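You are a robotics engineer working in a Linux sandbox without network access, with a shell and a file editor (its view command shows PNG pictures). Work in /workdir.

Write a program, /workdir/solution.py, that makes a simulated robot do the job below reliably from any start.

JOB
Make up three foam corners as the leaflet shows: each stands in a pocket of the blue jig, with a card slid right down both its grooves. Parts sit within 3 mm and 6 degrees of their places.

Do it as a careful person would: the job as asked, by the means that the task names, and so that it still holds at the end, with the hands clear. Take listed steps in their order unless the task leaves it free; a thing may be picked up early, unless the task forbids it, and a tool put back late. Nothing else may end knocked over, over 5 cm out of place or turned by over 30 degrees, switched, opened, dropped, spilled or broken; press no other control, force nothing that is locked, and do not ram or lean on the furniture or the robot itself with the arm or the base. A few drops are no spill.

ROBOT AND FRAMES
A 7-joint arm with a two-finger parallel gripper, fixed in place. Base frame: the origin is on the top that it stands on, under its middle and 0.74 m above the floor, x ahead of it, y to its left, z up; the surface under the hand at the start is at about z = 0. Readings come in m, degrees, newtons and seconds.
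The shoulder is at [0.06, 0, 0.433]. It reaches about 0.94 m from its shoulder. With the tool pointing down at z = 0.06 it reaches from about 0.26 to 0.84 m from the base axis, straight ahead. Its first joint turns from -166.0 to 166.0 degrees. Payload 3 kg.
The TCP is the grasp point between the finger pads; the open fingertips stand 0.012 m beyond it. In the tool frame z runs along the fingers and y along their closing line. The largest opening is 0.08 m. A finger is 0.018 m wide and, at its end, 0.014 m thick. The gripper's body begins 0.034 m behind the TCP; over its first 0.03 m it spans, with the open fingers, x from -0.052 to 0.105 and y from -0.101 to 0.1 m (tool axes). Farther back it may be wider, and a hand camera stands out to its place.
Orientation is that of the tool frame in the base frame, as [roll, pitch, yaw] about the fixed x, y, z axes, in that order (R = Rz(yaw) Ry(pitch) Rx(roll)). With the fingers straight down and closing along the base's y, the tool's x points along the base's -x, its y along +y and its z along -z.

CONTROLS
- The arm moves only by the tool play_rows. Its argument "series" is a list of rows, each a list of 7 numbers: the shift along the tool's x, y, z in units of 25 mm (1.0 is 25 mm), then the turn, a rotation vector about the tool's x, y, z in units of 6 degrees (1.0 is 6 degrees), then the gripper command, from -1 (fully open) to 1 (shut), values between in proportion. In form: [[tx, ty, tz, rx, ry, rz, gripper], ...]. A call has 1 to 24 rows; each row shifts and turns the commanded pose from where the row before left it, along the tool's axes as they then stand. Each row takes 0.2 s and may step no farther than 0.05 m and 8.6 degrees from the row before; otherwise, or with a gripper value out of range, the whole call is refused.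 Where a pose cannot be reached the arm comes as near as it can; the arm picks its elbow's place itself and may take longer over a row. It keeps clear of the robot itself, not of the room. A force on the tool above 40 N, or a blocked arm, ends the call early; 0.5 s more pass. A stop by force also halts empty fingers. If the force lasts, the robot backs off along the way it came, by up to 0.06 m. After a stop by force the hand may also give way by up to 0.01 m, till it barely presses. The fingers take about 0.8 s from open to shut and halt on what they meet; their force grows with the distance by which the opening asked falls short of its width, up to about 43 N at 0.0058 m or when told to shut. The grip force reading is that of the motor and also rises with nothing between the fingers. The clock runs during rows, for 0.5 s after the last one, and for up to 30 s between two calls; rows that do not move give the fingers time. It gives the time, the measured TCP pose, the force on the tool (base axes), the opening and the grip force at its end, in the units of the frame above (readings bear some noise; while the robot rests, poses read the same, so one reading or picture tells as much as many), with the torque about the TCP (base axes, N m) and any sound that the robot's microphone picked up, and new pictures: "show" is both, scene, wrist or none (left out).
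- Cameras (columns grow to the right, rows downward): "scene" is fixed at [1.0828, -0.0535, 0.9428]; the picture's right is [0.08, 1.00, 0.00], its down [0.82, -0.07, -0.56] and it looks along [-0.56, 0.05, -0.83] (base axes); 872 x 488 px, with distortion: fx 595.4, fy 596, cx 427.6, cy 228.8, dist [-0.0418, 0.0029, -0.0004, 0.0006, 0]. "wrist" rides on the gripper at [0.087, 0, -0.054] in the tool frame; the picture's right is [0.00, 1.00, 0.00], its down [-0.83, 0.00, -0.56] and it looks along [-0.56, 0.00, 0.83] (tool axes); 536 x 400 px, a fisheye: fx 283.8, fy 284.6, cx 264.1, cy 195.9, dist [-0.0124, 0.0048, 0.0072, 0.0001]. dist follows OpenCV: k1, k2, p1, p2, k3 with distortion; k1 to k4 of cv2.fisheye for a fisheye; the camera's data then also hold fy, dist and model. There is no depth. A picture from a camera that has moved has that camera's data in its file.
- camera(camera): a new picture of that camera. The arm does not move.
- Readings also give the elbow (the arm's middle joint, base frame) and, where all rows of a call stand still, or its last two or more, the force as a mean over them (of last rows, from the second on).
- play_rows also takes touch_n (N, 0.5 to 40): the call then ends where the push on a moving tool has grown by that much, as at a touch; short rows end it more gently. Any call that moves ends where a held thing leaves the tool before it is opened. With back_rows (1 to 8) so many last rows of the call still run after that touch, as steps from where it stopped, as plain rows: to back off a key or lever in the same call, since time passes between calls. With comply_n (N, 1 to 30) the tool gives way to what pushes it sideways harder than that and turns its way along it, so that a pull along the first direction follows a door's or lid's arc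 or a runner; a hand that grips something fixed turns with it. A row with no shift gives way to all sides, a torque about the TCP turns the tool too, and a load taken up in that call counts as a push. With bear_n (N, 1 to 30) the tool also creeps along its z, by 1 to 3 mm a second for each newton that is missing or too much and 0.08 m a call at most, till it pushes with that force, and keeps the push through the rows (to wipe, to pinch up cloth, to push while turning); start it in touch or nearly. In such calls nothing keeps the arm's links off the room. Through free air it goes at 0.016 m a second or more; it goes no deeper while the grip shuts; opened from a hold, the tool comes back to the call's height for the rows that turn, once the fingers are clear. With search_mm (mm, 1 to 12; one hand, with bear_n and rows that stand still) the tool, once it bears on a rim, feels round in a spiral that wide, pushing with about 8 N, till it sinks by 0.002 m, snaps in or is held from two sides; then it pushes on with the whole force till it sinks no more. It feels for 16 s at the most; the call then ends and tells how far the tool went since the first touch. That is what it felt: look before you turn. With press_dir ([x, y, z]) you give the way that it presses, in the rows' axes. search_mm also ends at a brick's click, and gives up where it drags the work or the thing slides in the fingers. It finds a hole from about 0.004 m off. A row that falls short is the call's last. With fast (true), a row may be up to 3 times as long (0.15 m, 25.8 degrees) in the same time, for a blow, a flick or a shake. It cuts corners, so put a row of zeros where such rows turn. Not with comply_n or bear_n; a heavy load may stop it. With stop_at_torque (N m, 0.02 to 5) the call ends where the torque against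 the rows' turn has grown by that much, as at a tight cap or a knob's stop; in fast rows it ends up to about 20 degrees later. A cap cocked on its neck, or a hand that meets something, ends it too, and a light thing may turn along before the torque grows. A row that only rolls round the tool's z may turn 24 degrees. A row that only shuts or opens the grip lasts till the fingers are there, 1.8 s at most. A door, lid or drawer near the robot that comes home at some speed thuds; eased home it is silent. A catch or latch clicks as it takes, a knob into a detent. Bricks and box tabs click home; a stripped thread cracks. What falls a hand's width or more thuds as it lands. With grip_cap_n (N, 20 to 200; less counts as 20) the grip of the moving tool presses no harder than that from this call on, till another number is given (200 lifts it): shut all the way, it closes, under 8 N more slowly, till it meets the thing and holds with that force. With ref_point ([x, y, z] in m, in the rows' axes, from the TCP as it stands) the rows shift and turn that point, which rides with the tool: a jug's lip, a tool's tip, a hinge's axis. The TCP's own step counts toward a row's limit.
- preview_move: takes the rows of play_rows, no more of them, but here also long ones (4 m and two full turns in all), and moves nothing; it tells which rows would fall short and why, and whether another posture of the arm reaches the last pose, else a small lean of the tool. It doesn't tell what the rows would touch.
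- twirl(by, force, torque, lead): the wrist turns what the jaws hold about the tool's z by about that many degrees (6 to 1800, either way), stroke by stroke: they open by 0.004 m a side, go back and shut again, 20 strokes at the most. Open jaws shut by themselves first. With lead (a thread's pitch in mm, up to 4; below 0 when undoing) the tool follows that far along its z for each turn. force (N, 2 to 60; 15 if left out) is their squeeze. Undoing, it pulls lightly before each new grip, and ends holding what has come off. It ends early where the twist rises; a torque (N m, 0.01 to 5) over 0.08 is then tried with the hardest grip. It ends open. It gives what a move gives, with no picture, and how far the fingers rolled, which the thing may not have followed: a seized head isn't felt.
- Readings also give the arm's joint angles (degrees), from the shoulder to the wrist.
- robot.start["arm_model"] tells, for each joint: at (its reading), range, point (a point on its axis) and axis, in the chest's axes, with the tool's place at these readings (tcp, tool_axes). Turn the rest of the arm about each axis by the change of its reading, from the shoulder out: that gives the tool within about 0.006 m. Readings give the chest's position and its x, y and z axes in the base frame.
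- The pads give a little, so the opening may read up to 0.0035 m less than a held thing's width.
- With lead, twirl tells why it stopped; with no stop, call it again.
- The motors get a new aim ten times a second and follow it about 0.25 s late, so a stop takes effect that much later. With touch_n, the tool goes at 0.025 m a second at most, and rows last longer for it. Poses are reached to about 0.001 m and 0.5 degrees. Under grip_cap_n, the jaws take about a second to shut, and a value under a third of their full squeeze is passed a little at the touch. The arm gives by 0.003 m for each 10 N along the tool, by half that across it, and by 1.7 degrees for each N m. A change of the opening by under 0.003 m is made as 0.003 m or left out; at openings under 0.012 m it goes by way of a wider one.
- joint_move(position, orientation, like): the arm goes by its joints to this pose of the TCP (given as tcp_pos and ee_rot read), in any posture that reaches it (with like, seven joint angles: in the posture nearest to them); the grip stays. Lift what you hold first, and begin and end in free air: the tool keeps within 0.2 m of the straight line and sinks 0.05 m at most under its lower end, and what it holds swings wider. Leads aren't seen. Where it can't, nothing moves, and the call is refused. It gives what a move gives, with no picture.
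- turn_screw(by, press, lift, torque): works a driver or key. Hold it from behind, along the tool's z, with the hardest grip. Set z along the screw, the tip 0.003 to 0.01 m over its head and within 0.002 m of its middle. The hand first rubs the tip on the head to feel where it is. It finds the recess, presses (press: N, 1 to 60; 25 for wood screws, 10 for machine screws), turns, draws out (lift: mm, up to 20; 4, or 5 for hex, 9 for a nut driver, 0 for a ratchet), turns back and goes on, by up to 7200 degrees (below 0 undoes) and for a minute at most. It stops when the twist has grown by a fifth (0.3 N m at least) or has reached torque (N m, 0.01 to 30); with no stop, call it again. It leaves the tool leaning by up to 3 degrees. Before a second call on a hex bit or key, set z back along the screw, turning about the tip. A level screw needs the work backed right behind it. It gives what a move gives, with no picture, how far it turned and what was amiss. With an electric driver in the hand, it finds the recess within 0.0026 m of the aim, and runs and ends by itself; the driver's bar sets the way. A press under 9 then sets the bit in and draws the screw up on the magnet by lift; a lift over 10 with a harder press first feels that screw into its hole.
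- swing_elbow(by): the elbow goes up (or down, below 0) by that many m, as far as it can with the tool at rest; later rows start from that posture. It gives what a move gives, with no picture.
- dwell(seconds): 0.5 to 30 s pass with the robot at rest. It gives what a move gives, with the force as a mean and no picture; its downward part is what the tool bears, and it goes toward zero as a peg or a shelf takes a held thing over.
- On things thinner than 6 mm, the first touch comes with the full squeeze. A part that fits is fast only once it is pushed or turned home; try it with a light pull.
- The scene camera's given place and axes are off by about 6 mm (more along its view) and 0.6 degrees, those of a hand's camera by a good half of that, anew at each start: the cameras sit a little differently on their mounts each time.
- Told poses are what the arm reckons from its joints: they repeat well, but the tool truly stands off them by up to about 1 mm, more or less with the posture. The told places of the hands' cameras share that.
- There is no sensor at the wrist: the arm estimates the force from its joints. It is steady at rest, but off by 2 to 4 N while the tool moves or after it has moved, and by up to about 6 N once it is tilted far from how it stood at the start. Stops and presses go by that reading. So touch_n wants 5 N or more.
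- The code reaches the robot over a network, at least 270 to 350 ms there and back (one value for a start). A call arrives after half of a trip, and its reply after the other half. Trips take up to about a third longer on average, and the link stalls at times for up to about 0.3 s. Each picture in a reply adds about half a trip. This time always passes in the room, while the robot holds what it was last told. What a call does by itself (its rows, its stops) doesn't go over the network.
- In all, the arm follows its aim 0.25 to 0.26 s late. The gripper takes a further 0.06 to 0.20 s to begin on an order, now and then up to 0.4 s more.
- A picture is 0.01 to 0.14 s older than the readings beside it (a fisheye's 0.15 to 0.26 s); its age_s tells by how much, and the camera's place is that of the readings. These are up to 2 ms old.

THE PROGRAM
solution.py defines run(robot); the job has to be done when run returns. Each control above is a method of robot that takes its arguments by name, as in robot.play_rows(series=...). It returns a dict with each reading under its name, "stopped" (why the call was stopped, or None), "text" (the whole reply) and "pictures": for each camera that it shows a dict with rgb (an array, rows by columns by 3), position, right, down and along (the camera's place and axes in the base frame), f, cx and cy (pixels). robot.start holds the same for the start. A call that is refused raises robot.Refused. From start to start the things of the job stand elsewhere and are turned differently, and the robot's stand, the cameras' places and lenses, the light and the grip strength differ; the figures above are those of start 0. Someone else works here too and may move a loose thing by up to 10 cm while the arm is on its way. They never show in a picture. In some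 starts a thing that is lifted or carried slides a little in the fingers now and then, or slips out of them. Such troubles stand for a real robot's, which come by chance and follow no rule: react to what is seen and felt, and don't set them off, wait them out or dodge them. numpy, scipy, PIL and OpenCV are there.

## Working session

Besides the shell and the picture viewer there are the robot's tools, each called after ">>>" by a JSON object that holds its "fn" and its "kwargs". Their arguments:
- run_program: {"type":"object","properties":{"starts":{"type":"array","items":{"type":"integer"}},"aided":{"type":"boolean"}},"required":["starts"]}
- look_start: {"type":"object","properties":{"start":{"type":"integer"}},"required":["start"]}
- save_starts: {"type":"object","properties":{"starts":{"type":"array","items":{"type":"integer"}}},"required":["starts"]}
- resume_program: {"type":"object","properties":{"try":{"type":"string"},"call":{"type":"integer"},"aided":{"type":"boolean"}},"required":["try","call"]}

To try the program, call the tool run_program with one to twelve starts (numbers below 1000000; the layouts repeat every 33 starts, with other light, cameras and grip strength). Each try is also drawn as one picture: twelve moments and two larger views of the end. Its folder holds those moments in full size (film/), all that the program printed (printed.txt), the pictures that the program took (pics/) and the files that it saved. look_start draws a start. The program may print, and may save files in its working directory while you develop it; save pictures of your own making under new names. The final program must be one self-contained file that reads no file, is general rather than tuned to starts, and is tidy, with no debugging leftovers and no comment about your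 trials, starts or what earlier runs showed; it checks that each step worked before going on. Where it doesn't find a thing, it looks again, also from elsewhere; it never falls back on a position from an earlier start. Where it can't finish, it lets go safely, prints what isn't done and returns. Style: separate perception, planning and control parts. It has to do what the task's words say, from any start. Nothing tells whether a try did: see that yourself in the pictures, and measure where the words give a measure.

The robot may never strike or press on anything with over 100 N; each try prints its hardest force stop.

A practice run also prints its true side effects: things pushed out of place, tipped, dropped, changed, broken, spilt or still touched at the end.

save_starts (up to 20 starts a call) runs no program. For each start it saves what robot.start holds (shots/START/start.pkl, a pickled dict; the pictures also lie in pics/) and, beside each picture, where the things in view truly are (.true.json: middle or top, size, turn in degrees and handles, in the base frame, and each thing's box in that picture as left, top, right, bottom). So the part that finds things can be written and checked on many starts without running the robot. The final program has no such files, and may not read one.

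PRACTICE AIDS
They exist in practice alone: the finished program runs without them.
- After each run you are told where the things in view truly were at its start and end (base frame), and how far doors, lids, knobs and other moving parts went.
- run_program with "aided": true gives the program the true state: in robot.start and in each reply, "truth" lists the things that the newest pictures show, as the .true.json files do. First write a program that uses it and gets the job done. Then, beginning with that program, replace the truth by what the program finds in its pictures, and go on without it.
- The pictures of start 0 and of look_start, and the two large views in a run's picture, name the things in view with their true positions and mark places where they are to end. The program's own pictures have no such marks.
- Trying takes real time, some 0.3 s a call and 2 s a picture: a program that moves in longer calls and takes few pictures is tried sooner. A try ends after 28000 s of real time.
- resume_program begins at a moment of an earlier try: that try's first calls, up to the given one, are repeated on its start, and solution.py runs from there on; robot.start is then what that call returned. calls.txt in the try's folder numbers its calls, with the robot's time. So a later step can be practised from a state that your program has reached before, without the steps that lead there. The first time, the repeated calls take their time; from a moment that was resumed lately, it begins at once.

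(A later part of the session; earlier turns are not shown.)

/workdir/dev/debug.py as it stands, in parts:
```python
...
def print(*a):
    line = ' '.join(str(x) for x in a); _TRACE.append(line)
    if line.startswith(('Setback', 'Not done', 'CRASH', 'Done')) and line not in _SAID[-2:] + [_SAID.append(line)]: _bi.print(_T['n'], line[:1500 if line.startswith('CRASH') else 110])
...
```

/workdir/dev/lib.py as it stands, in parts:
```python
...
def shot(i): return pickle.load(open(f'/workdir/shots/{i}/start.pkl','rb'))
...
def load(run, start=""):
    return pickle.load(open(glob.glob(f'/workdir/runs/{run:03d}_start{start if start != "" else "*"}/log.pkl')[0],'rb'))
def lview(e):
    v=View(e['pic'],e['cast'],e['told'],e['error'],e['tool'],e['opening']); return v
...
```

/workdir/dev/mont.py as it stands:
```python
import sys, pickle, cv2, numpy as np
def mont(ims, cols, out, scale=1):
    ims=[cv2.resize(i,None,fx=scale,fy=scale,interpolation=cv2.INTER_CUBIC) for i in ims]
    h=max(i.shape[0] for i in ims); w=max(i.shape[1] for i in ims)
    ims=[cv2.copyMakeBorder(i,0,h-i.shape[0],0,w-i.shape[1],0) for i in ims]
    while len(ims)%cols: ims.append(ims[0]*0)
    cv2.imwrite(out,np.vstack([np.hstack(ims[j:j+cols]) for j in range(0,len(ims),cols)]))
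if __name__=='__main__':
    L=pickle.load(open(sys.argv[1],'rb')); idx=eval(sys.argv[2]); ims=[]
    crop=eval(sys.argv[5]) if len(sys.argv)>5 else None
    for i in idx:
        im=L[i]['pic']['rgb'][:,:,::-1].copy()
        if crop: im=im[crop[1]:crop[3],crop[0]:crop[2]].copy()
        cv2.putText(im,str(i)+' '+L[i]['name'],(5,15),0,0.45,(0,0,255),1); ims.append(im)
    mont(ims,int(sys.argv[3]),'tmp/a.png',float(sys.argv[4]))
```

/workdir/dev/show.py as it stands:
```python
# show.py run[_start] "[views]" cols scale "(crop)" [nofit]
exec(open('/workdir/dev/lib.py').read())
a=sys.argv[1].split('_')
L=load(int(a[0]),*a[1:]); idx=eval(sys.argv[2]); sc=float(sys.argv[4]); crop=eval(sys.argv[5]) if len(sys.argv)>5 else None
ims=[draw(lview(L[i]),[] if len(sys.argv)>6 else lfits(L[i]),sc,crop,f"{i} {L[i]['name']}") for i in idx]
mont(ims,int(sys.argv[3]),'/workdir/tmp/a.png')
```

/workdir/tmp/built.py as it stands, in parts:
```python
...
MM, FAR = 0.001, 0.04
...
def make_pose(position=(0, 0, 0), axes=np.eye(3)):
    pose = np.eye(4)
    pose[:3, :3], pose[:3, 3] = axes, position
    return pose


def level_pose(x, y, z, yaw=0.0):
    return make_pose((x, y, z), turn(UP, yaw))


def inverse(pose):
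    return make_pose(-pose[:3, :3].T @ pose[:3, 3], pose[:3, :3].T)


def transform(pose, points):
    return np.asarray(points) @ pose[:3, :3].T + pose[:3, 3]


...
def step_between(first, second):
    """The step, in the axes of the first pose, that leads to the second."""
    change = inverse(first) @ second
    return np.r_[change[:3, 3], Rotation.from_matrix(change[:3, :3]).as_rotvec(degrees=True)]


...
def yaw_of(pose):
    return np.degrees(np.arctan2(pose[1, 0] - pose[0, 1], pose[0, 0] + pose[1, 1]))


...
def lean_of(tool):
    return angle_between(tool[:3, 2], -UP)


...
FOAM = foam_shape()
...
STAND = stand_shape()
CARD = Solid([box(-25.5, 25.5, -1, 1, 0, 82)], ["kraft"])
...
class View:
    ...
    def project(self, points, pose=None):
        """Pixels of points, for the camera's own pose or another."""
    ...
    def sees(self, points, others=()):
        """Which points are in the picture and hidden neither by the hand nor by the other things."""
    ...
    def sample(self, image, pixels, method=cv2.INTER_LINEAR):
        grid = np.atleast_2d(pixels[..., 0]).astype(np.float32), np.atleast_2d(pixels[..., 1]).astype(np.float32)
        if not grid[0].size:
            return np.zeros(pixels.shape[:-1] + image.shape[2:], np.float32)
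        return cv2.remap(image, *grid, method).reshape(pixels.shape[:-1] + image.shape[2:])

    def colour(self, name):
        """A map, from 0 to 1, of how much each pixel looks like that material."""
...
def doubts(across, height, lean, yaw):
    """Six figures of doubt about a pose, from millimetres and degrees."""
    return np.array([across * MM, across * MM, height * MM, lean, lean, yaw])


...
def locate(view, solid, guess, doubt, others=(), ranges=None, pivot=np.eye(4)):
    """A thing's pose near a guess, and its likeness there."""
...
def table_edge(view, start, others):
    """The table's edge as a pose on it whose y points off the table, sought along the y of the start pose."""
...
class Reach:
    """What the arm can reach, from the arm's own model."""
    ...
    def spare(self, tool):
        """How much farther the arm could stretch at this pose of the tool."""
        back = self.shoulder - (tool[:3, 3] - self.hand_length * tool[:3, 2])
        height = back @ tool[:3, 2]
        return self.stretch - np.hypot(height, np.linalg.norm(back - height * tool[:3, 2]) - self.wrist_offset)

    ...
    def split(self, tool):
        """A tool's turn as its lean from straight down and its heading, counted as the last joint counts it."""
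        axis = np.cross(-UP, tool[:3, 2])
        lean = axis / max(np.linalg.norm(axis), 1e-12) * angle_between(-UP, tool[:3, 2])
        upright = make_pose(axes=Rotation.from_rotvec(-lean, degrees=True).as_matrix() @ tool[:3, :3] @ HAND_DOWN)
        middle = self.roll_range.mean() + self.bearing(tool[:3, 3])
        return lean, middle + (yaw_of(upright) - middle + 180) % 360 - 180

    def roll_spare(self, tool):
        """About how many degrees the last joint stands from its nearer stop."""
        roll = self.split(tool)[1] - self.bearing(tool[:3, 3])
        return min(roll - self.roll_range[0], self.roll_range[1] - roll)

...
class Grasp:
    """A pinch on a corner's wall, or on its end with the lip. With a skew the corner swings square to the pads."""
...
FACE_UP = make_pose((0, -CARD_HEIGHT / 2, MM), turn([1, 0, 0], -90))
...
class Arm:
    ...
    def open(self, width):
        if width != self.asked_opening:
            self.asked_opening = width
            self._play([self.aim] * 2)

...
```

```bash
cd /workdir; python3 dev/show.py 39_23 "[48,49,50,51]" 2 1.3 None; sed -n 455,583p runs/039_start23/trace.txt | grep -v "picture<\|VIEW" | cut -c1-190
```

```text
268 563s move<travel<look_at n10 p[543.9 217.7 190.3] r[-179.8, 6.0, -106.6] w45.5 F[-1.2, 1.4, -1.4] q[ 31  20  -6 133  17  23 -63]  stops so far: 1, the hardest at 40 N
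   locate corner jig (505.7 369.7 -0.7 y-61.4 t0.1) merit 0.98 moved [ 0.   0.4 -0.7] [0.  0.1 0.1]  err [ 1.7  0.7 -0.7] -0.4
   locate grooved foam corner (557.7 265.6 13.3 y-61.4 t0.0) merit 0.85 moved [ 0.2 -0.2  0.2] [ 0.  -0.   0.2]  err [ 0.7 -0.4 -0.7] -0.4
   OFFSET 2 [ 0.1 -1.1  0.2] [ 0. -0. -0.] {}
270 566s open<pick_card<face_wall n2 p[544.4 217.2 190.1] r[-179.9, 5.9, -106.7] w21.6 F[-1.8, 1.3, -1.3] q[ 31  21  -6 133  17  23 -63]  stops so far: 1, the hardest at 40 N
271 570s move<travel<pick_card n13 p[221.2 320.4 190.5] r[-179.9, 0.0, -13.9] w21.6 F[0.2, 1.2, -1.6] q[  48    2   15  163   -2   15 -102]  stops so far: 1, the hardest at 40 N
   locate card stand (176.9 350.5 -0.2 y165.5 t0.0) merit 0.85 moved [-0.4 -1.1 -0.2] [ 0.   0.  -0.3]  err [ 0.9  0.5 -0.2] -0.5
273 573s move<pick_card<face_wall n3 p[204.1 286.2 115.2] r[-179.9, 0.1, -14.6] w21.6 F[-0.2, 0.6, -1.3] q[ 61  18  -3 165 -21  -3 -87]  stops so far: 1, the hardest at 40 N
274 575s feel<pick_card<face_wall n9 p[203.5 287.   79.8] r[-179.9, 0.1, -14.6] w21.6 F[-0.4, -0.2, -0.8] q[ 66  27  -7 162 -20 -10 -86]  stops so far: 1, the hardest at 40 N
275 577s pinch<take<pinch_card n2 p[203.5 286.9  79.9] r[-179.9, 0.1, -14.6] w1.4 F[-0.3, -0.2, -0.7] q[ 66  27  -7 162 -20 -10 -86]  stops so far: 1, the hardest at 40 N
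276 578s move<slide_stand<pick_card n3 p[208.5 305.5  79.8] r[180.0, 0.1, -14.6] w1.4 F[-0.7, -0.7, -0.1] q[ 64  27  -5 159 -20  -7 -86]  stops so far: 1, the hardest at 40 N
277 580s move<draw_card<pick_card n3 p[208.  306.  104.9] r[-179.9, 0.1, -14.6] w0.2 F[-0.7, 0.6, -3.2] q[ 61  21  -2 162 -21  -3 -85]  stops so far: 1, the hardest at 40 N
Setback: the card has slid in the fingers.
278 582s move<withdraw<insist n4 p[208.4 305.8 144.9] r[-179.9, 0.1, -14.6] w0.2 F[-0.4, -0.1, -0.7] q[ 54  11   7 165 -14   5 -91]  stops so far: 1, the hardest at 40 N
279 583s move<travel<withdraw n2 p[217.2 323.7 190. ] r[180.0, 0.1, -14.6] w0.2 F[0.3, 1.2, -1.9] q[  47    2   17  163   -2   15 -100]  stops so far: 1, the hardest at 40 N
280 584s move<travel<withdraw n1 p[217.1 324.7 225.5] r[-179.9, 0.0, -14.5] w0.2 F[0.7, 0.7, -0.8] q[  47   -6   18  164    5   22 -105]  stops so far: 1, the hardest at 40 N
281 587s move<travel<look_at n13 p[544.5 216.5 190.4] r[179.7, 5.6, -106.5] w0.2 F[-1.3, 0.4, -0.4] q[ 28  21  -4 133  14  24 -62]  stops so far: 1, the hardest at 40 N
   locate corner jig (505.7 369.9 -0.6 y-61.4 t0.1) merit 0.97 moved [-0.2  0.1 -0.6] [-0.   0.1 -0. ]  err [ 1.7  0.8 -0.6] -0.4
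   locate grooved foam corner (557.6 265.9 13.3 y-61.4 t0.1) merit 0.90 moved [-0.3  0.1  0.1] [ 0.  -0.  -0.1]  err [ 0.7 -0.1 -0.7] -0.4
   OFFSET 2 [ 0.  -1.1  0.1] [ 0.  -0.  -0.1] {}
283 592s move<travel<look_at n11 p[216.8 323.4 209.2] r[-179.7, -4.1, -115.6] w0.2 F[-0.2, 1.6, -0.9] q[ 54  -2  10 161   0  25   0]  stops so far: 1, the hardest at 40 N
285 594s move<travel<look_at n1 p[217.1 323.4 209.1] r[-179.9, -4.2, -115.5] w0.2 F[-0.2, 0.9, -1.0] q[ 54  -2  10 161   0  25  -1]  stops so far: 1, the hardest at 40 N
286 597s move<travel<look_at n11 p[272.8 290.3 210.2] r[180.0, -4.2, -36.0] w0.2 F[0.5, 0.7, -0.2] q[ 50  -3   3 163 -12  20 -79]  stops so far: 1, the hardest at 40 N
288 600s move<travel<look_at n1 p[272.6 290.4 209.5] r[-180.0, -4.2, -36.2] w0.2 F[-0.3, 0.3, -0.8] q[ 50  -2   3 163 -12  20 -79]  stops so far: 1, the hardest at 40 N
289 605s move<travel<look_at n22 p[158.5 345.3 209.7] r[-179.9, -3.8, 167.7] w0.0 F[0.4, 1.7, -1.4] q[ 53  -3  22 163  14  20  74] STOP stopped in row 22: the held thing left the tool; the c
Setback DROP card [158. 345. 210.]
Setback: stopped in row 22: the held thing left the tool; the commanded pose is now the measured one.
290 606s move<travel<withdraw n1 p[159.3 345.5 209.6] r[-179.9, -3.8, 167.8] w0.0 F[-0.3, 0.6, -0.9] q[ 53  -3  22 163  14  20  74]  stops so far: 1, the hardest at 40 N
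291 607s move<travel<withdraw n1 p[158.8 345.7 225.5] r[-179.9, -3.8, 167.8] w0.0 F[-0.6, 0.9, -1.2] q[ 53  -6  22 163  15  24  73]  stops so far: 1, the hardest at 40 N
292 608s raise_elbow<travel<withdraw n0 p[158.8 345.9 225.2] r[-179.9, -3.8, 167.8] w0.0 F[-0.7, 0.9, -1.1] q[ 53  -6  22 163  15  24  73]  out of reach, approached as far as the arm can: ro
293 609s move<travel<look_at n1 p[158.8 345.9 225.2] r[-179.9, -3.8, 167.8] w0.0 F[-0.6, 1.0, -1.1] q[ 53  -6  22 163  15  24  73]  stops so far: 1, the hardest at 40 N
294 610s raise_elbow<travel<look_at n0 p[158.8 345.9 225.3] r[-179.9, -3.8, 167.8] w0.0 F[-0.6, 1.0, -1.1] q[ 53  -6  22 163  15  24  73]  out of reach, approached as far as the arm can: row
295 614s move<travel<look_at n12 p[543.9 216.4 190.2] r[179.8, 5.9, -106.2] w0.0 F[-1.0, -0.1, -1.3] q[ 17  20   6 134   6  22 -56]  stops so far: 1, the hardest at 40 N
   locate corner jig (505.8 370.0 -0.5 y-61.4 t0.1) merit 0.99 moved [-0.   0.2 -0.5] [-0.   0.1  0. ]  err [ 1.8  1.  -0.5] -0.4
   locate grooved foam corner (557.8 266.0 13.5 y-61.4 t0.1) merit 0.82 moved [0.  0.2 0.1] [ 0.  -0.   0.1]  err [ 0.8 -0.1 -0.5] -0.4
   OFFSET 2 [ 0.1 -1.1  0.1] [ 0. -0. -0.] {}
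297 618s move<travel<look_at n11 p[216.5 323.9 210.1] r[-179.9, -4.0, -115.9] w0.0 F[0.7, 0.3, -1.1] q[ 43  -2  22 161   2  25  -1]  stops so far: 1, the hardest at 40 N
299 621s move<travel<look_at n1 p[217.  323.9 210.1] r[-180.0, -4.0, -115.9] w0.0 F[0.7, 0.2, -1.1] q[ 43  -2  22 161   2  25  -1]  stops so far: 1, the hardest at 40 N
300 624s move<travel<look_at n12 p[272.7 290.9 209. ] r[180.0, -4.3, -35.6] w0.0 F[-1.3, 0.5, -1.2] q[ 39  -2  15 163 -11  20 -80]  stops so far: 1, the hardest at 40 N
302 631s move<travel<look_at n24 p[161.  344.8 210.4] r[179.9, -3.9, 170.9] w0.0 F[-0.6, 0.4, -0.8] q[ 43  -3  32 163  16  21  69]  stops so far: 1, the hardest at 40 N
303 632s move<travel<look_at n1 p[155.9 346.8 210.5] r[-179.7, -4.2, 164.0] w0.0 F[-0.9, 0.7, -1.5] q[ 43  -3  33 163  17  21  76]  stops so far: 1, the hardest at 40 N
   locate card stand (181.4 369.3 -0.1 y166.6 t0.0) merit 0.85 moved [ 0.6 -0.  -0.1] [0.  0.  1.1]  err [ 0.4  1.3 -0.1] -0.4
Done stray g card v3/69 0.85 t84 err [0.4 1.1 1.5] -4.0 [([76, 378, 5], 95)]
   plan_drag ('(54.4 379.1 21.7 y0.0 t180.0)', '(54.7 541.7 15.0 y0.0 t180.0)', (0.008,)) 0.3s
305 636s open<press_and_drag<nudge_card n2 p[155.9 346.7 210.5] r[-179.7, -4.2, 164.2] w7.9 F[-0.9, 0.7, -1.5] q[ 43  -3  33 163  17  21  76]  stops so far: 1, the hardest at 40 N
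306 637s move<travel<press_and_drag n1 p[155.9 346.7 210.5] r[-179.7, -4.2, 164.2] w7.9 F[-0.9, 0.8, -1.4] q[ 43  -3  33 163  17  21  76]  stops so far: 1, the hardest at 40 N
307 640s move<travel<press_and_drag n9 p[ 54.7 380.6  29.3] r[179.9, 0.1, -179.9] w7.9 F[-1.8, 1.0, -1.4] q[ 91  39  -4 148 -16  -8 104]  stops so far: 1, the hardest at 40 N
308 642s feel<press_and_drag<nudge_card n11 p[ 54.4 380.5  16.6] r[179.9, 0.2, -180.0] w7.9 F[-0.4, -0.4, 0.9] q[ 92  42  -4 147 -15  -9 104] STOP stopped in row 6: the force on the tool cha
309 643s feel<press_and_drag<nudge_card n1 p[ 54.5 380.5  19.7] r[179.8, 0.2, -180.0] w7.9 F[-1.6, 0.7, -1.3] q[ 92  41  -4 148 -15  -9 104]  stops so far: 1, the hardest at 40 N
310 644s feel<press_and_drag<nudge_card n8 p[ 54.4 380.3  16.5] r[179.9, 0.2, -180.0] w7.9 F[-0.4, -1.0, -0.4] q[ 92  42  -4 147 -15  -9 104] STOP stopped in row 3: the force on the tool cha
311 650s drag<press_and_drag<nudge_card n24 p[ 55.2 465.9  15.6] r[179.9, 0.3, 179.9] w8.1 F[-1.4, -4.6, 6.0] q[ 88  44   0 133 -13   3 102]  stops so far: 1, the hardest at 40 N
312 654s drag<press_and_drag<nudge_card n19 p[ 54.3 541.5  13.5] r[179.9, -0.3, 179.7] w7.9 F[0.3, -3.5, 5.8] q[ 85  49   4 119 -11  12  99]  stops so far: 1, the hardest at 40 N
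313 656s move<back_up<press_and_drag n3 p[ 54.3 541.4  30.8] r[179.9, -0.4, 179.8] w7.9 F[0.2, 1.2, -2.0] q[ 85  46   4 120 -11  13  99]  stops so far: 1, the hardest at 40 N
314 661s move<travel<look_at n19 p[ 75.6 480.7 208.7] r[-179.9, -4.5, -91.2] w7.9 F[0.3, 0.3, -1.6] q[ 62  15  25 138 -12  34   8]  stops so far: 1, the hardest at 40 N
315 662s raise_elbow<travel<look_at n0 p[ 75.5 480.7 208.6] r[-179.9, -4.6, -91.4] w7.9 F[0.4, 0.3, -1.6] q[ 62  15  25 138 -12  34   8]  out of reach, approached as far as the arm can: row 
317 666s move<travel<look_at n13 p[136.  529.8 209.1] r[179.8, -4.3, -11.5] w7.9 F[0.1, 0.4, -2.3] q[ 49  23  33 129 -29  35 -64]  stops so far: 1, the hardest at 40 N
318 668s raise_elbow<travel<look_at n0 p[136.  529.9 209. ] r[179.9, -4.3, -11.7] w7.9 F[-0.9, 1.2, -2.1] q[ 65  20  17 130 -19  33 -72]  out of reach, approached as far as the arm can: row 
320 675s move<travel<look_at n24 p[ 21.3 532.  210. ] r[179.5, -3.9, -164.9] w7.9 F[-0.6, 1.1, -1.2] q[ 92  19   1 130   7  31  73]  stops so far: 1, the hardest at 40 N
321 676s move<travel<look_at n1 p[ 16.4 532.4 209.9] r[179.7, -4.3, -171.6] w7.9 F[0.2, 0.1, -0.7] q[ 93  19   1 130   8  31  79]  stops so far: 1, the hardest at 40 N
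Done stray g card v3/72 0.88 t91 err [1.1 0.2 0.4] -0.9 [([75, 531, 1], 90)]
   plan_drag ('(76.1 531.2 16.9 y0.0 t180.0)', '(58.9 558.6 15.0 y0.0 t180.0)', (0.046,)) 0.2s
323 680s open<press_and_drag<nudge_card n2 p[ 16.2 532.3 209.9] r[179.7, -4.3, -171.6] w46.1 F[0.5, 0.1, -0.7] q[ 93  19   1 130   8  31  79]  stops so far: 1, the hardest at 40 N
324 686s move<travel<press_and_drag n24 p[ 54.9 532.  197.7] r[179.6, 1.4, -0.5] w46.1 F[-0.2, 0.8, -0.6] q[ 63  23  26 130 -16  31 -78]  stops so far: 1, the hardest at 40 N
325 690s move<travel<press_and_drag n19 p[ 76.2 530.9  24.8] r[179.8, -0.1, 92.1] w46.1 F[-0.1, 1.7, -1.2] q[  61   51   21  118  -52   20 -147]  stops so far: 1, the hardest at 40 N
326 692s raise_elbow<travel<press_and_drag n0 p[ 76.2 530.7  25.1] r[179.9, -0.2, 92.1] w46.1 F[-0.7, 0.1, -0.5] q[  80   47    6  122  -20   12 -169]  out of reach, approached as far as the
327 694s feel<press_and_drag<nudge_card n11 p[ 75.6 530.9  13.6] r[179.9, -0.1, 92.0] w46.1 F[0.4, -5.7, 13.3] q[  80   49    5  120  -20   12 -169] STOP stopped in row 7: the force on the t
328 695s feel<press_and_drag<nudge_card n1 p[ 75.5 531.3  16.8] r[179.8, -0.2, 92.0] w46.1 F[-1.0, 1.1, -1.1] q[  80   48    5  121  -20   12 -168]  stops so far: 1, the hardest at 40 N
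329 697s feel<press_and_drag<nudge_card n9 p[ 76.  531.4  13.5] r[179.9, -0.1, 92.1] w46.1 F[-0.1, -0.9, 0.7] q[  80   49    5  120  -21   12 -168] STOP stopped in row 4: the force on the to
330 698s drag<press_and_drag<nudge_card n24 p[ 76.2 531.6  13.6] r[179.9, -0.1, 92.1] w46.1 F[-0.9, -1.7, 0.3] q[  80   49    5  120  -21   12 -168] STOP stopped in row 2: the force on the t
331 699s move<back_up<press_and_drag n2 p[ 76.  531.1  33.3] r[179.8, -0.2, 92.0] w46.1 F[-0.4, 0.4, -1.1] q[  79   46    6  122  -21   13 -168]  stops so far: 2, the hardest at 40 N
332 705s move<travel<look_at n24 p[ 75.  489.3 209.7] r[177.6, -1.5, -35.1] w46.1 F[-0.4, 0.9, -0.8] q[ 88  14   1 138   0  31 -56]  stops so far: 2, the hardest at 40 N
333 708s move<travel<look_at n8 p[ 75.  471.2 209.5] r[-180.0, -4.2, -92.0] w46.1 F[-0.4, 0.7, 0.0] q[ 96  12  -8 140   3  32  -2]  stops so far: 2, the hardest at 40 N
335 712s move<travel<look_at n14 p[136.2 520.4 210.2] r[179.9, -3.9, -11.5] w46.1 F[-1.3, 0.7, -2.4] q[ 82  18   0 132  -8  31 -80]  stops so far: 2, the hardest at 40 N
337 719s move<travel<look_at n23 p[ 16.3 521.1 210.2] r[179.9, -3.9, -172.0] w46.1 F[0.8, -0.8, -0.7] q[114  19 -19 132  19  32  72]  stops so far: 2, the hardest at 40 N
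   locate card stand (180.1 378.7 -0.3 y161.7 t0.0) merit 0.77 moved [ 3.5 -8.9 -0.3] [ 0.  -0.  -4.9]  err [-2.9 -9.3 -0.3] -0.3
Done stray g card v3/75 0.90 t90 err [1.1 0.4 0.5] -2.7 [([75, 531, 1], 90)]
   plan_drag ('(76.1 531.4 17.2 y0.0 t180.0)', '(38.8 570.7 15.0 y0.0 t180.0)', (0.046,)) 0.3s
339 727s move<travel<press_and_drag n24 p[ 55.2 528.1 196.6] r[179.5, 1.4, -0.4] w46.1 F[-0.8, 0.4, -1.5] q[ 82  20   8 131  -3  29 -88]  stops so far: 2, the hardest at 40 N
340 732s move<travel<press_and_drag n19 p[ 76.6 532.1  25.3] r[-179.9, 0.0, 92.2] w46.1 F[-0.7, 0.5, -1.6] q[  75   47    9  120  -28   14 -163]  stops so far: 2, the hardest at 40 N
341 734s feel<press_and_drag<nudge_card n12 p[ 76.4 532.2  13.7] r[-179.9, 0.0, 92.2] w46.1 F[-0.4, 1.1, -0.3] q[  75   49    9  119  -29   13 -163] STOP stopped in row 7: the force on the t
342 735s feel<press_and_drag<nudge_card n1 p[ 76.6 531.7  16.2] r[-179.9, 0.0, 92.2] w46.1 F[-0.9, -0.3, -1.2] q[  75   49    9  120  -29   13 -163]  stops so far: 2, the hardest at 40 N
343 737s feel<press_and_drag<nudge_card n9 p[ 76.7 532.5  13.6] r[-179.9, -0.1, 92.2] w46.1 F[-0.1, -1.3, 2.7] q[  75   49    9  119  -30   13 -162] STOP stopped in row 4: the force on the t
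344 742s drag<press_and_drag<nudge_card n24 p[ 45.7 565.   13.2] r[179.6, -0.4, 33.4] w46.1 F[2.3, -0.9, 7.7] q[  88   51    2  114   -9   16 -115]  stops so far: 2, the hardest at 40 N
345 744s drag<press_and_drag<nudge_card n4 p[ 38.1 570.5  13.3] r[179.9, -0.1, 22.7] w46.3 F[3.7, 0.2, 6.5] q[  90   51    2  113   -5   16 -107]  stops so far: 2, the hardest at 40 N
346 746s move<back_up<press_and_drag n2 p[ 37.6 568.9  28.5] r[-179.9, 0.2, 22.7] w46.1 F[-0.7, 0.8, -1.3] q[  89   49    2  115   -5   17 -107]  stops so far: 2, the hardest at 40 N
347 751s move<travel<look_at n22 p[ 41.2 508.4 206.1] r[179.8, -4.0, -88.0] w46.1 F[0.0, 0.3, -1.8] q[105  18 -12 133   7  34  -5]  heard: thud | stops so far: 2, the hardest at 40 N
349 756s move<travel<look_at n14 p[ 98.6 561.9 208.7] r[-179.8, -3.9, -7.8] w46.1 F[-0.3, -0.8, -1.1] q[ 91  23  -4 124  -4  33 -82]  stops so far: 2, the hardest at 40 N
351 762s move<travel<look_at n24 p[-16.4 556.  209. ] r[179.6, -4.2, -160.9] w46.1 F[0.3, 1.5, -0.9] q[121  25 -24 124  24  36  61]  stops so far: 2, the hardest at 40 N
352 764s move<travel<look_at n1 p[-20.9 556.1 209.3] r[-179.7, -4.4, -167.8] w46.1 F[0.6, 0.4, 0.5] q[122  25 -24 123  24  37  68]  stops so far: 2, the hardest at 40 N
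353 765s raise_elbow<travel<look_at n0 p[-20.9 556.8 209.9] r[-179.8, -4.3, -167.8] w46.1 F[0.8, 0.4, -1.6] q[101  23  -4 124  10  34  77]  out of reach, approached as far as the arm can: ro
Done stray None 3 [([39, 474, -739], 90)]
355 772s move<travel<look_at n24 p[ 29.3 603.1 209.7] r[-178.0, 1.0, -12.6] w46.1 F[-0.2, 0.8, -1.2] q[ 71  29  22 117 -17  35 -63]  stops so far: 2, the hardest at 40 N
356 776s move<travel<look_at n12 p[ 56.4 628.7 210.1] r[-180.0, -4.1, 72.1] w46.1 F[-0.3, 0.9, -0.6] q[  57   36   34  111  -34   39 -140]  stops so far: 2, the hardest at 40 N
```

View /workdir/tmp/a.png

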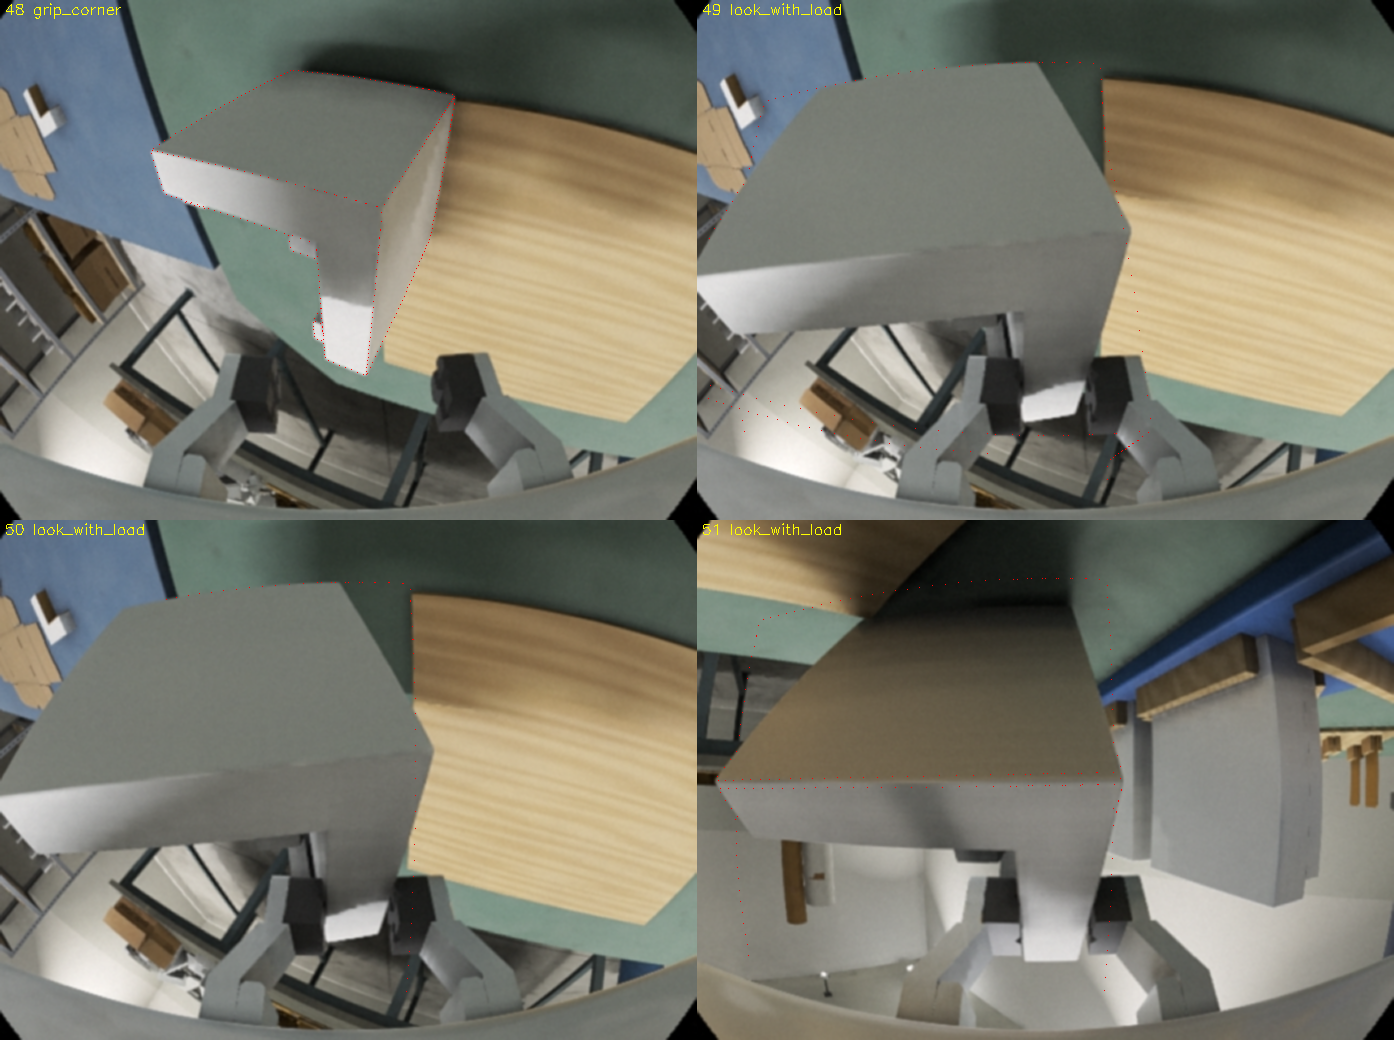

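```bash
cd /workdir; python3 dev/show.py 39_23 "[70,71,72,73,74,75]" 3 1.0 None; grep -n "def table_edge" -A14 src/c_find.py | head -3; grep -h " w0\.[0-9] " runs/03[5-9]*/trace.txt | grep -o " w0\.[0-9] " | sort | uniq -c
```

```text
145:def table_edge(view, start, others):
146-    """The table's edge as a pose on it whose y points off the table, sought along the y of the start pose."""
147-    sides, lengths = np.arange(-0.12, 0.125, 0.01), np.arange(0, 0.35, MM)
    209  w0.0 
     12  w0.2 
     70  w0.4 
     11  w0.6 
     12  w0.7 
     13  w0.8 
      1  w0.9 
```

View /workdir/tmp/a.png

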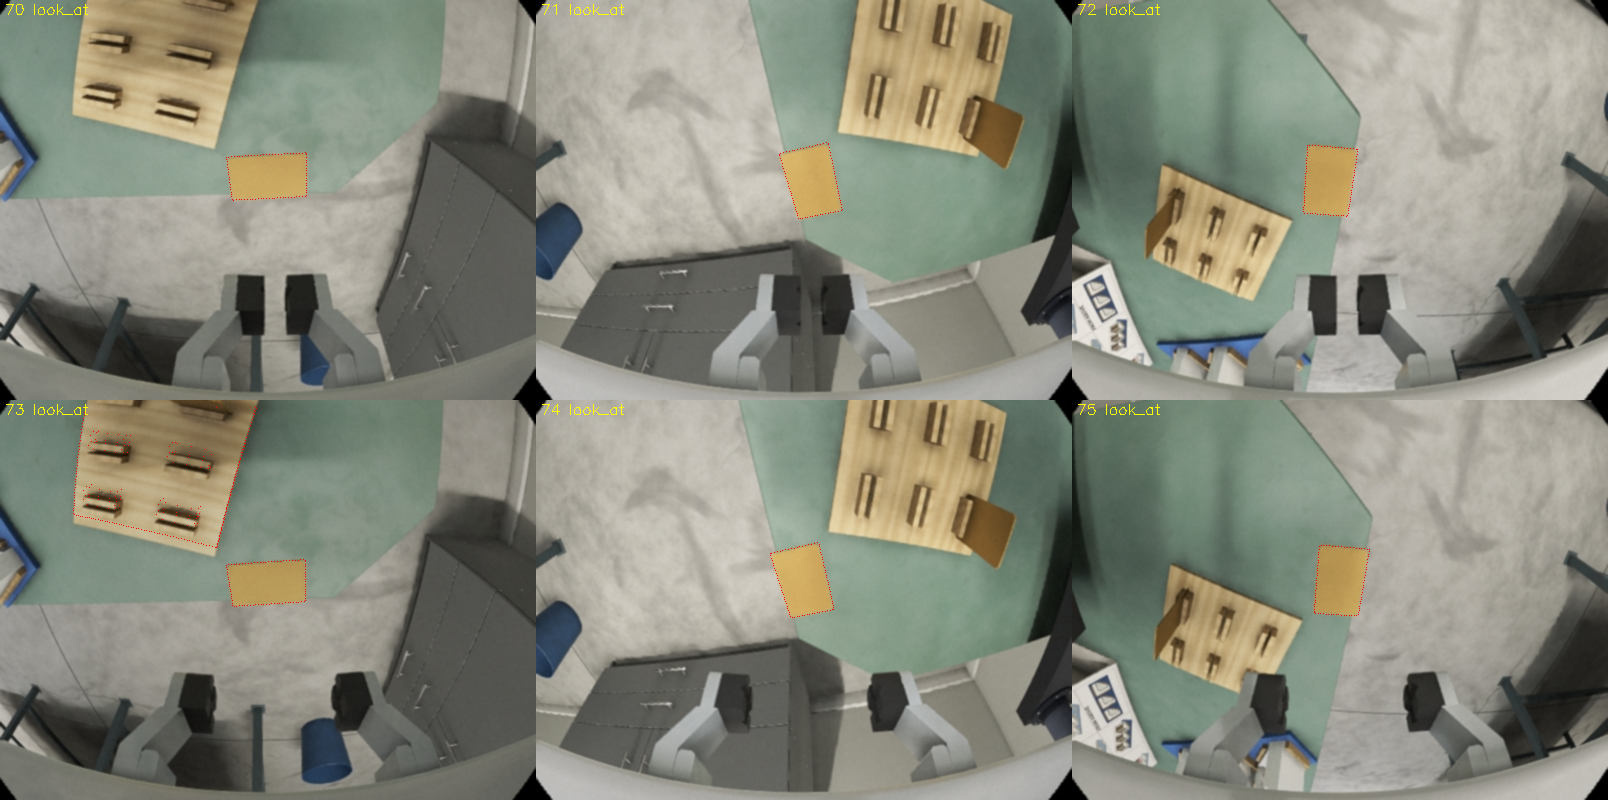

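```bash
cd /workdir; cat > dev/tedge.py <<'EOF'
exec(open('/workdir/dev/lib.py').read())
L=load(39,23)
card=level_pose(.076,.531,0)
for i in range(70,76):
    v=lview(L[i])
    start=level_pose(.076,.531,0,0)@make_pose((0,-.1,0))
    sides, lengths = np.arange(-0.12, 0.125, 0.01), np.arange(0, 0.35, MM)
    points = transform(start, [[x, y, 0] for x in sides for y in lengths])
    others=[(CARD,level_pose(.076,.531,0,90)@FACE_UP),(STAND,level_pose(.183,.388,0,162))]
    seen = v.sees(points, others).reshape(len(sides), -1)
    table = v.sample(v.colour("table"), v.project(points).reshape(len(sides), -1, 2))
    ends = np.cumsum((table - 0.5) * seen, axis=1).argmax(axis=1)
    clear = np.array([10 < end < len(lengths) - 10 and row[end - 10:end + 10].all() for row, end in zip(seen, ends)])
    print(i,[int(e)+431 if c else None for e,c in zip(ends,clear)])
    e=table_edge(v,start,others); print(None if e is None else (e[:3,3]*1e3,yaw_of(e)))
EOF
python3 dev/tedge.py
```

```text
70 [505, 515, 525, 534, 544, 551, 550, 550, None, None, None, None, None, None, None, None, None, 550, 550, 550, 550, 550, 550, 550, 550]
(array([ 76. , 550.5,   0. ]), np.float64(0.0))
71 [506, 518, 529, 538, 548, 552, 552, 552, None, None, None, None, None, None, None, None, None, 551, 551, 551, 551, 551, 551, 551, 551]
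(array([ 76. , 551.5,   0. ]), np.float64(0.0))
72 [509, 519, 529, 539, 548, 551, 551, 551, None, None, None, None, None, None, None, None, None, 550, 550, 551, 550, 550, 550, 550, None]
(array([ 76. , 550.5,   0. ]), np.float64(0.0))
73 [504, 514, 523, 534, 544, 550, 550, 550, None, None, None, None, None, None, None, None, None, 550, 550, 550, 549, 549, 550, 550, 550]
(array([ 76. , 550.5,   0. ]), np.float64(0.0))
74 [507, 519, 528, 538, 548, 552, 552, 552, None, None, None, None, None, None, None, None, None, 551, 551, 551, 551, 551, 551, 551, 550]
(array([ 76. , 551.5,   0. ]), np.float64(0.0))
75 [508, 518, 528, 538, 548, 551, 551, 551, None, None, None, None, None, None, None, None, None, 550, 550, 550, 550, 550, 550, 550, 550]
(array([ 76. , 550.5,   0. ]), np.float64(0.0))
```

```bash
cd /workdir; cat > dev/theld2.py <<'EOF'
exec(open('/workdir/dev/lib.py').read())
import time
L=load(39,23)
e=L[49]; v=lview(e); g=e['fits'][0]['guess']
piv=inverse(g)@v.tool
for ranges in ({3:(12,2),5:(12,2),4:(12,2)},{3:(24,3),5:(24,3),4:(12,3),1:(6*MM,3*MM)},{3:(24,4),5:(24,4),4:(16,4),0:(9*MM,3*MM),2:(9*MM,3*MM)}):
    t=time.time(); p,m=locate(v,FOAM,g,doubts(5,5,8,8),(),ranges,piv)
    print(time.time()-t,m,step_between(v.tool,p@inverse(g)@v.tool)*[1e3,1e3,1e3,1,1,1])
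EOF
python3 dev/theld2.py; python3 - <<'EOF'
import glob,re
for f in sorted(glob.glob('/workdir/runs/0[23]*/trace.txt')):
    L=open(f).read().split('\n')
    for i,l in enumerate(L):
        m=re.match(r"   grasp \((\d), (\d+), (-?\d+)",l)
        if m and int(m.group(3))!=0:
            for j in range(i,min(i+30,len(L))):
                if 'pinch<take' in L[j]:
                    for k in range(j,j+8):
                        if 'locate grooved' in L[k]: print(f[14:26],l.strip(),L[k][L[k].index('merit'):]); break
                    break
EOF
```

```text
0.19247746467590332 0.4109090909090909 [-1.05 -0.11  0.69 10.39 -1.55  8.82]
0.35424327850341797 0.38686131386861317 [ 1.01  3.52 -0.53 11.53  2.65  1.76]
1.809528112411499 0.6254826254826255 [ 9.16  0.07 -6.72 11.35  3.16  0.26]
032_start21/ grasp (0, 20, -5, 'spare 3.9') merit 0.86 moved [-2.6 -0.2 -0.7] [-0.1  0.7 -0.7]  err [ 0.9 -1.3 -1. ] -0.9
035_start20/ grasp (1, 16, 5, 'spare 5.7') merit 0.82 moved [ 0.7  1.6 -1. ] [ 2.2 -0.2 -0.2]  err [ 2.1 -0.  -1.9] -0.0
035_start20/ grasp (1, 23, 5, 'spare 4.7') merit 0.82 moved [ 0.7  1.6 -1. ] [ 2.2 -0.2 -0.2]  err [ 2.1 -0.  -1.9] -0.0
035_start21/ grasp (0, 20, -5, 'spare 4.5') merit 0.81 moved [-1.3  0.7  0.6] [ 0.1 -0.2 -0.9]  err [ 1.4 -1.2 -1.7] -1.0
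035_start22/ grasp (0, 20, -5, 'spare 4.3') merit 0.82 moved [-0.8  0.2  0.7] [0.1 0.4 0.1]  err [ 0.  -0.6 -0.4] -0.1
035_start23/ grasp (0, 73, -25, 'spare 5.0') merit 0.83 moved [ 2.9 -3.4 -6.5] [-2.4 -1.8  0.3]  err [ 0.8 -0.3 -1.8] -0.2
037_start24/ grasp (0, 50, 15, 'spare 7.2') merit 0.85 moved [-8.9  0.1  9.9] [-0.2  5.8 -0.5]  err [ 1.8  0.7 -1.6] -0.5
037_start24/ grasp (0, 63, -20, 'spare 10.5') merit 0.93 moved [-2.7 -0.6 -5.1] [-0.2  3.1  0.2]  err [-0.6  0.9 -1.3] -0.5
039_start23/ grasp (0, 78, -25, 'spare 8.9') merit 0.50 moved [-17.    1.2   9.8] [0.6 7.5 1.1]  err [-15.7  -0.6  15. ] 1.1
039_start24/ grasp (0, 66, -20, 'spare 12.3') merit 0.83 moved [ 2.2  0.6 -9. ] [0.5 0.1 0.1]  err [ 0.1  0.  -1.3] -1.0
```

```bash
cd /workdir; cat > dev/tnip.py <<'EOF'
exec(open('/workdir/dev/lib.py').read())
R=Reach(shot(27))
foam=level_pose(.9425,.2202,0,-105.3)
for along,depth in ((63,11),(68,6),(70,3),(83,12),(90,8),(93,6),(96,4)):
    best=[]
    for wall,side,pitch,skew in itertools.product((0,1),(1,-1),range(-55,56,5),range(-40,41,5)):
        g=Grasp(wall,side,along*MM,depth*MM,pitch,skew); t=foam@g.tool
        best.append((round(R.spare(t)*1e3,1),wall,side,pitch,skew,round(R.roll_spare(t)),round(lean_of(t))))
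    best.sort(reverse=True); print(along,depth,best[:3],[b for b in best if abs(b[4])<=10][:1])
EOF
python3 dev/tnip.py; grep -l "isn't where it was" runs/03*/trace.txt; for s in 19 21 23 30 27; do f=$(ls -d runs/0*_start$s | tail -1); echo $f; grep -B3 -A14 "isn't where it was\|wasn't where it" $f/trace.txt | grep "locate groo\|find groo" | head -3 | cut -c1-150; done
```

```text
63 11 [(np.float64(-30.4), 1, 1, -35, -35, 76, 48), (np.float64(-30.4), 1, 1, -40, -25, 78, 46), (np.float64(-30.4), 1, 1, -45, -20, 79, 48)] [(np.float64(-30.7), 1, 1, -55, -10, 82, 56)]
68 6 [(np.float64(-24.6), 1, 1, -35, -35, 76, 48), (np.float64(-24.6), 1, 1, -55, -15, 79, 56), (np.float64(-24.6), 1, -1, -35, -35, 72, 48)] [(np.float64(-25.0), 1, 1, -55, -10, 82, 56)]
70 3 [(np.float64(-22.0), 1, 1, -35, -35, 76, 48), (np.float64(-22.0), 1, 1, -40, -25, 78, 46), (np.float64(-22.0), 1, 1, -45, -20, 79, 48)] [(np.float64(-22.4), 1, 1, -55, -10, 82, 56)]
83 12 [(np.float64(-12.5), 1, 1, -40, -25, 78, 46), (np.float64(-12.5), 1, 1, -45, -20, 78, 48), (np.float64(-12.5), 1, 1, -55, -15, 79, 56)] [(np.float64(-12.9), 1, 1, -55, -10, 82, 56)]
90 8 [(np.float64(-5.6), 1, 1, -30, -40, 75, 48), (np.float64(-5.6), 1, 1, -35, -30, 77, 45), (np.float64(-5.6), 1, 1, -35, -35, 75, 48)] [(np.float64(-6.0), 1, 1, -55, -10, 81, 56)]
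93 6 [(np.float64(-2.5), 1, 1, -35, -35, 75, 48), (np.float64(-2.5), 1, 1, -40, -25, 77, 46), (np.float64(-2.5), 1, 1, -45, -20, 78, 48)] [(np.float64(-2.9), 1, 1, -55, -10, 81, 56)]
96 4 [(np.float64(0.6), 1, 1, -40, -25, 77, 46), (np.float64(0.6), 1, 1, -45, -20, 78, 48), (np.float64(0.6), 1, 1, -55, -15, 79, 56)] [(np.float64(0.1), 1, 1, -55, -10, 81, 56)]
runs/030_start19/trace.txt
runs/034_start25/trace.txt
runs/035_start19/trace.txt
runs/035_start21/trace.txt
runs/035_start23/trace.txt
runs/037_start24/trace.txt
runs/037_start30/trace.txt
runs/039_start23/trace.txt
runs/039_start27/trace.txt
runs/035_start19
   locate grooved foam corner (796.3 400.0 6.3 y92.6 t0.5) merit 0.01 moved [0.1 0.1 0.5] [ 0.1 -0.2 -0.3]  err [40.9 73.7  0.3] -2.4
   find grooved foam corner (756.0 323.9 5.4 y95.1 t0.4) merit 0.98  err [ 0.8 -1.8 -0.6] 0.1 1.2s
   find grooved foam corner (858.7 273.1 5.8 y-176.1 t0.3) merit 0.89  err [ 0.5 -1.7 -0.2] -0.1 1.2s
runs/035_start21
   locate grooved foam corner (649.9 288.2 6.3 y-91.4 t0.7) merit 0.05 moved [ 0.2 -1.   1.1] [-0.4  0.6 -2.7]  err [-28.8 -76.3   0.3] -7.4
   find grooved foam corner (679.9 364.2 5.4 y-84.6 t0.1) merit 0.87  err [ 1.   0.1 -0.6] -0.6 1.0s
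   find grooved foam corner (785.8 227.3 4.9 y12.0 t1.5) merit 0.49  err [-64.4 -46.9  -0.1] 58.0 1.0s
runs/039_start23
   locate grooved foam corner (728.1 281.8 6.8 y-92.3 t0.9) merit 0.22 moved [-5.8  4.7  1.1] [ 0.1 -0.4 -2.2]  err [-44.4  -0.6   0.8] -1.3
   locate grooved foam corner (449.5 463.7 13.6 y-61.6 t0.0) merit 0.76 moved [-0.1 -0.2  0.1] [ 0. -0. -0.]  err [ 0.5  0.7 -0.4] -0.6
   locate grooved foam corner (504.9 364.3 13.8 y-61.4 t0.1) merit 0.79 moved [ 0.2 -0.3  0.1] [ 0.  -0.  -0.1]  err [ 0.9  0.2 -0.2] -0.4
runs/039_start30
runs/039_start27
   locate grooved foam corner (874.6 230.7 5.4 y-100.2 t5.9) merit 0.00 moved [0.1 0.  0.1] [-0.3 -0.5 -0.3]  err [-63.3   9.9   5.2] 5.8
```

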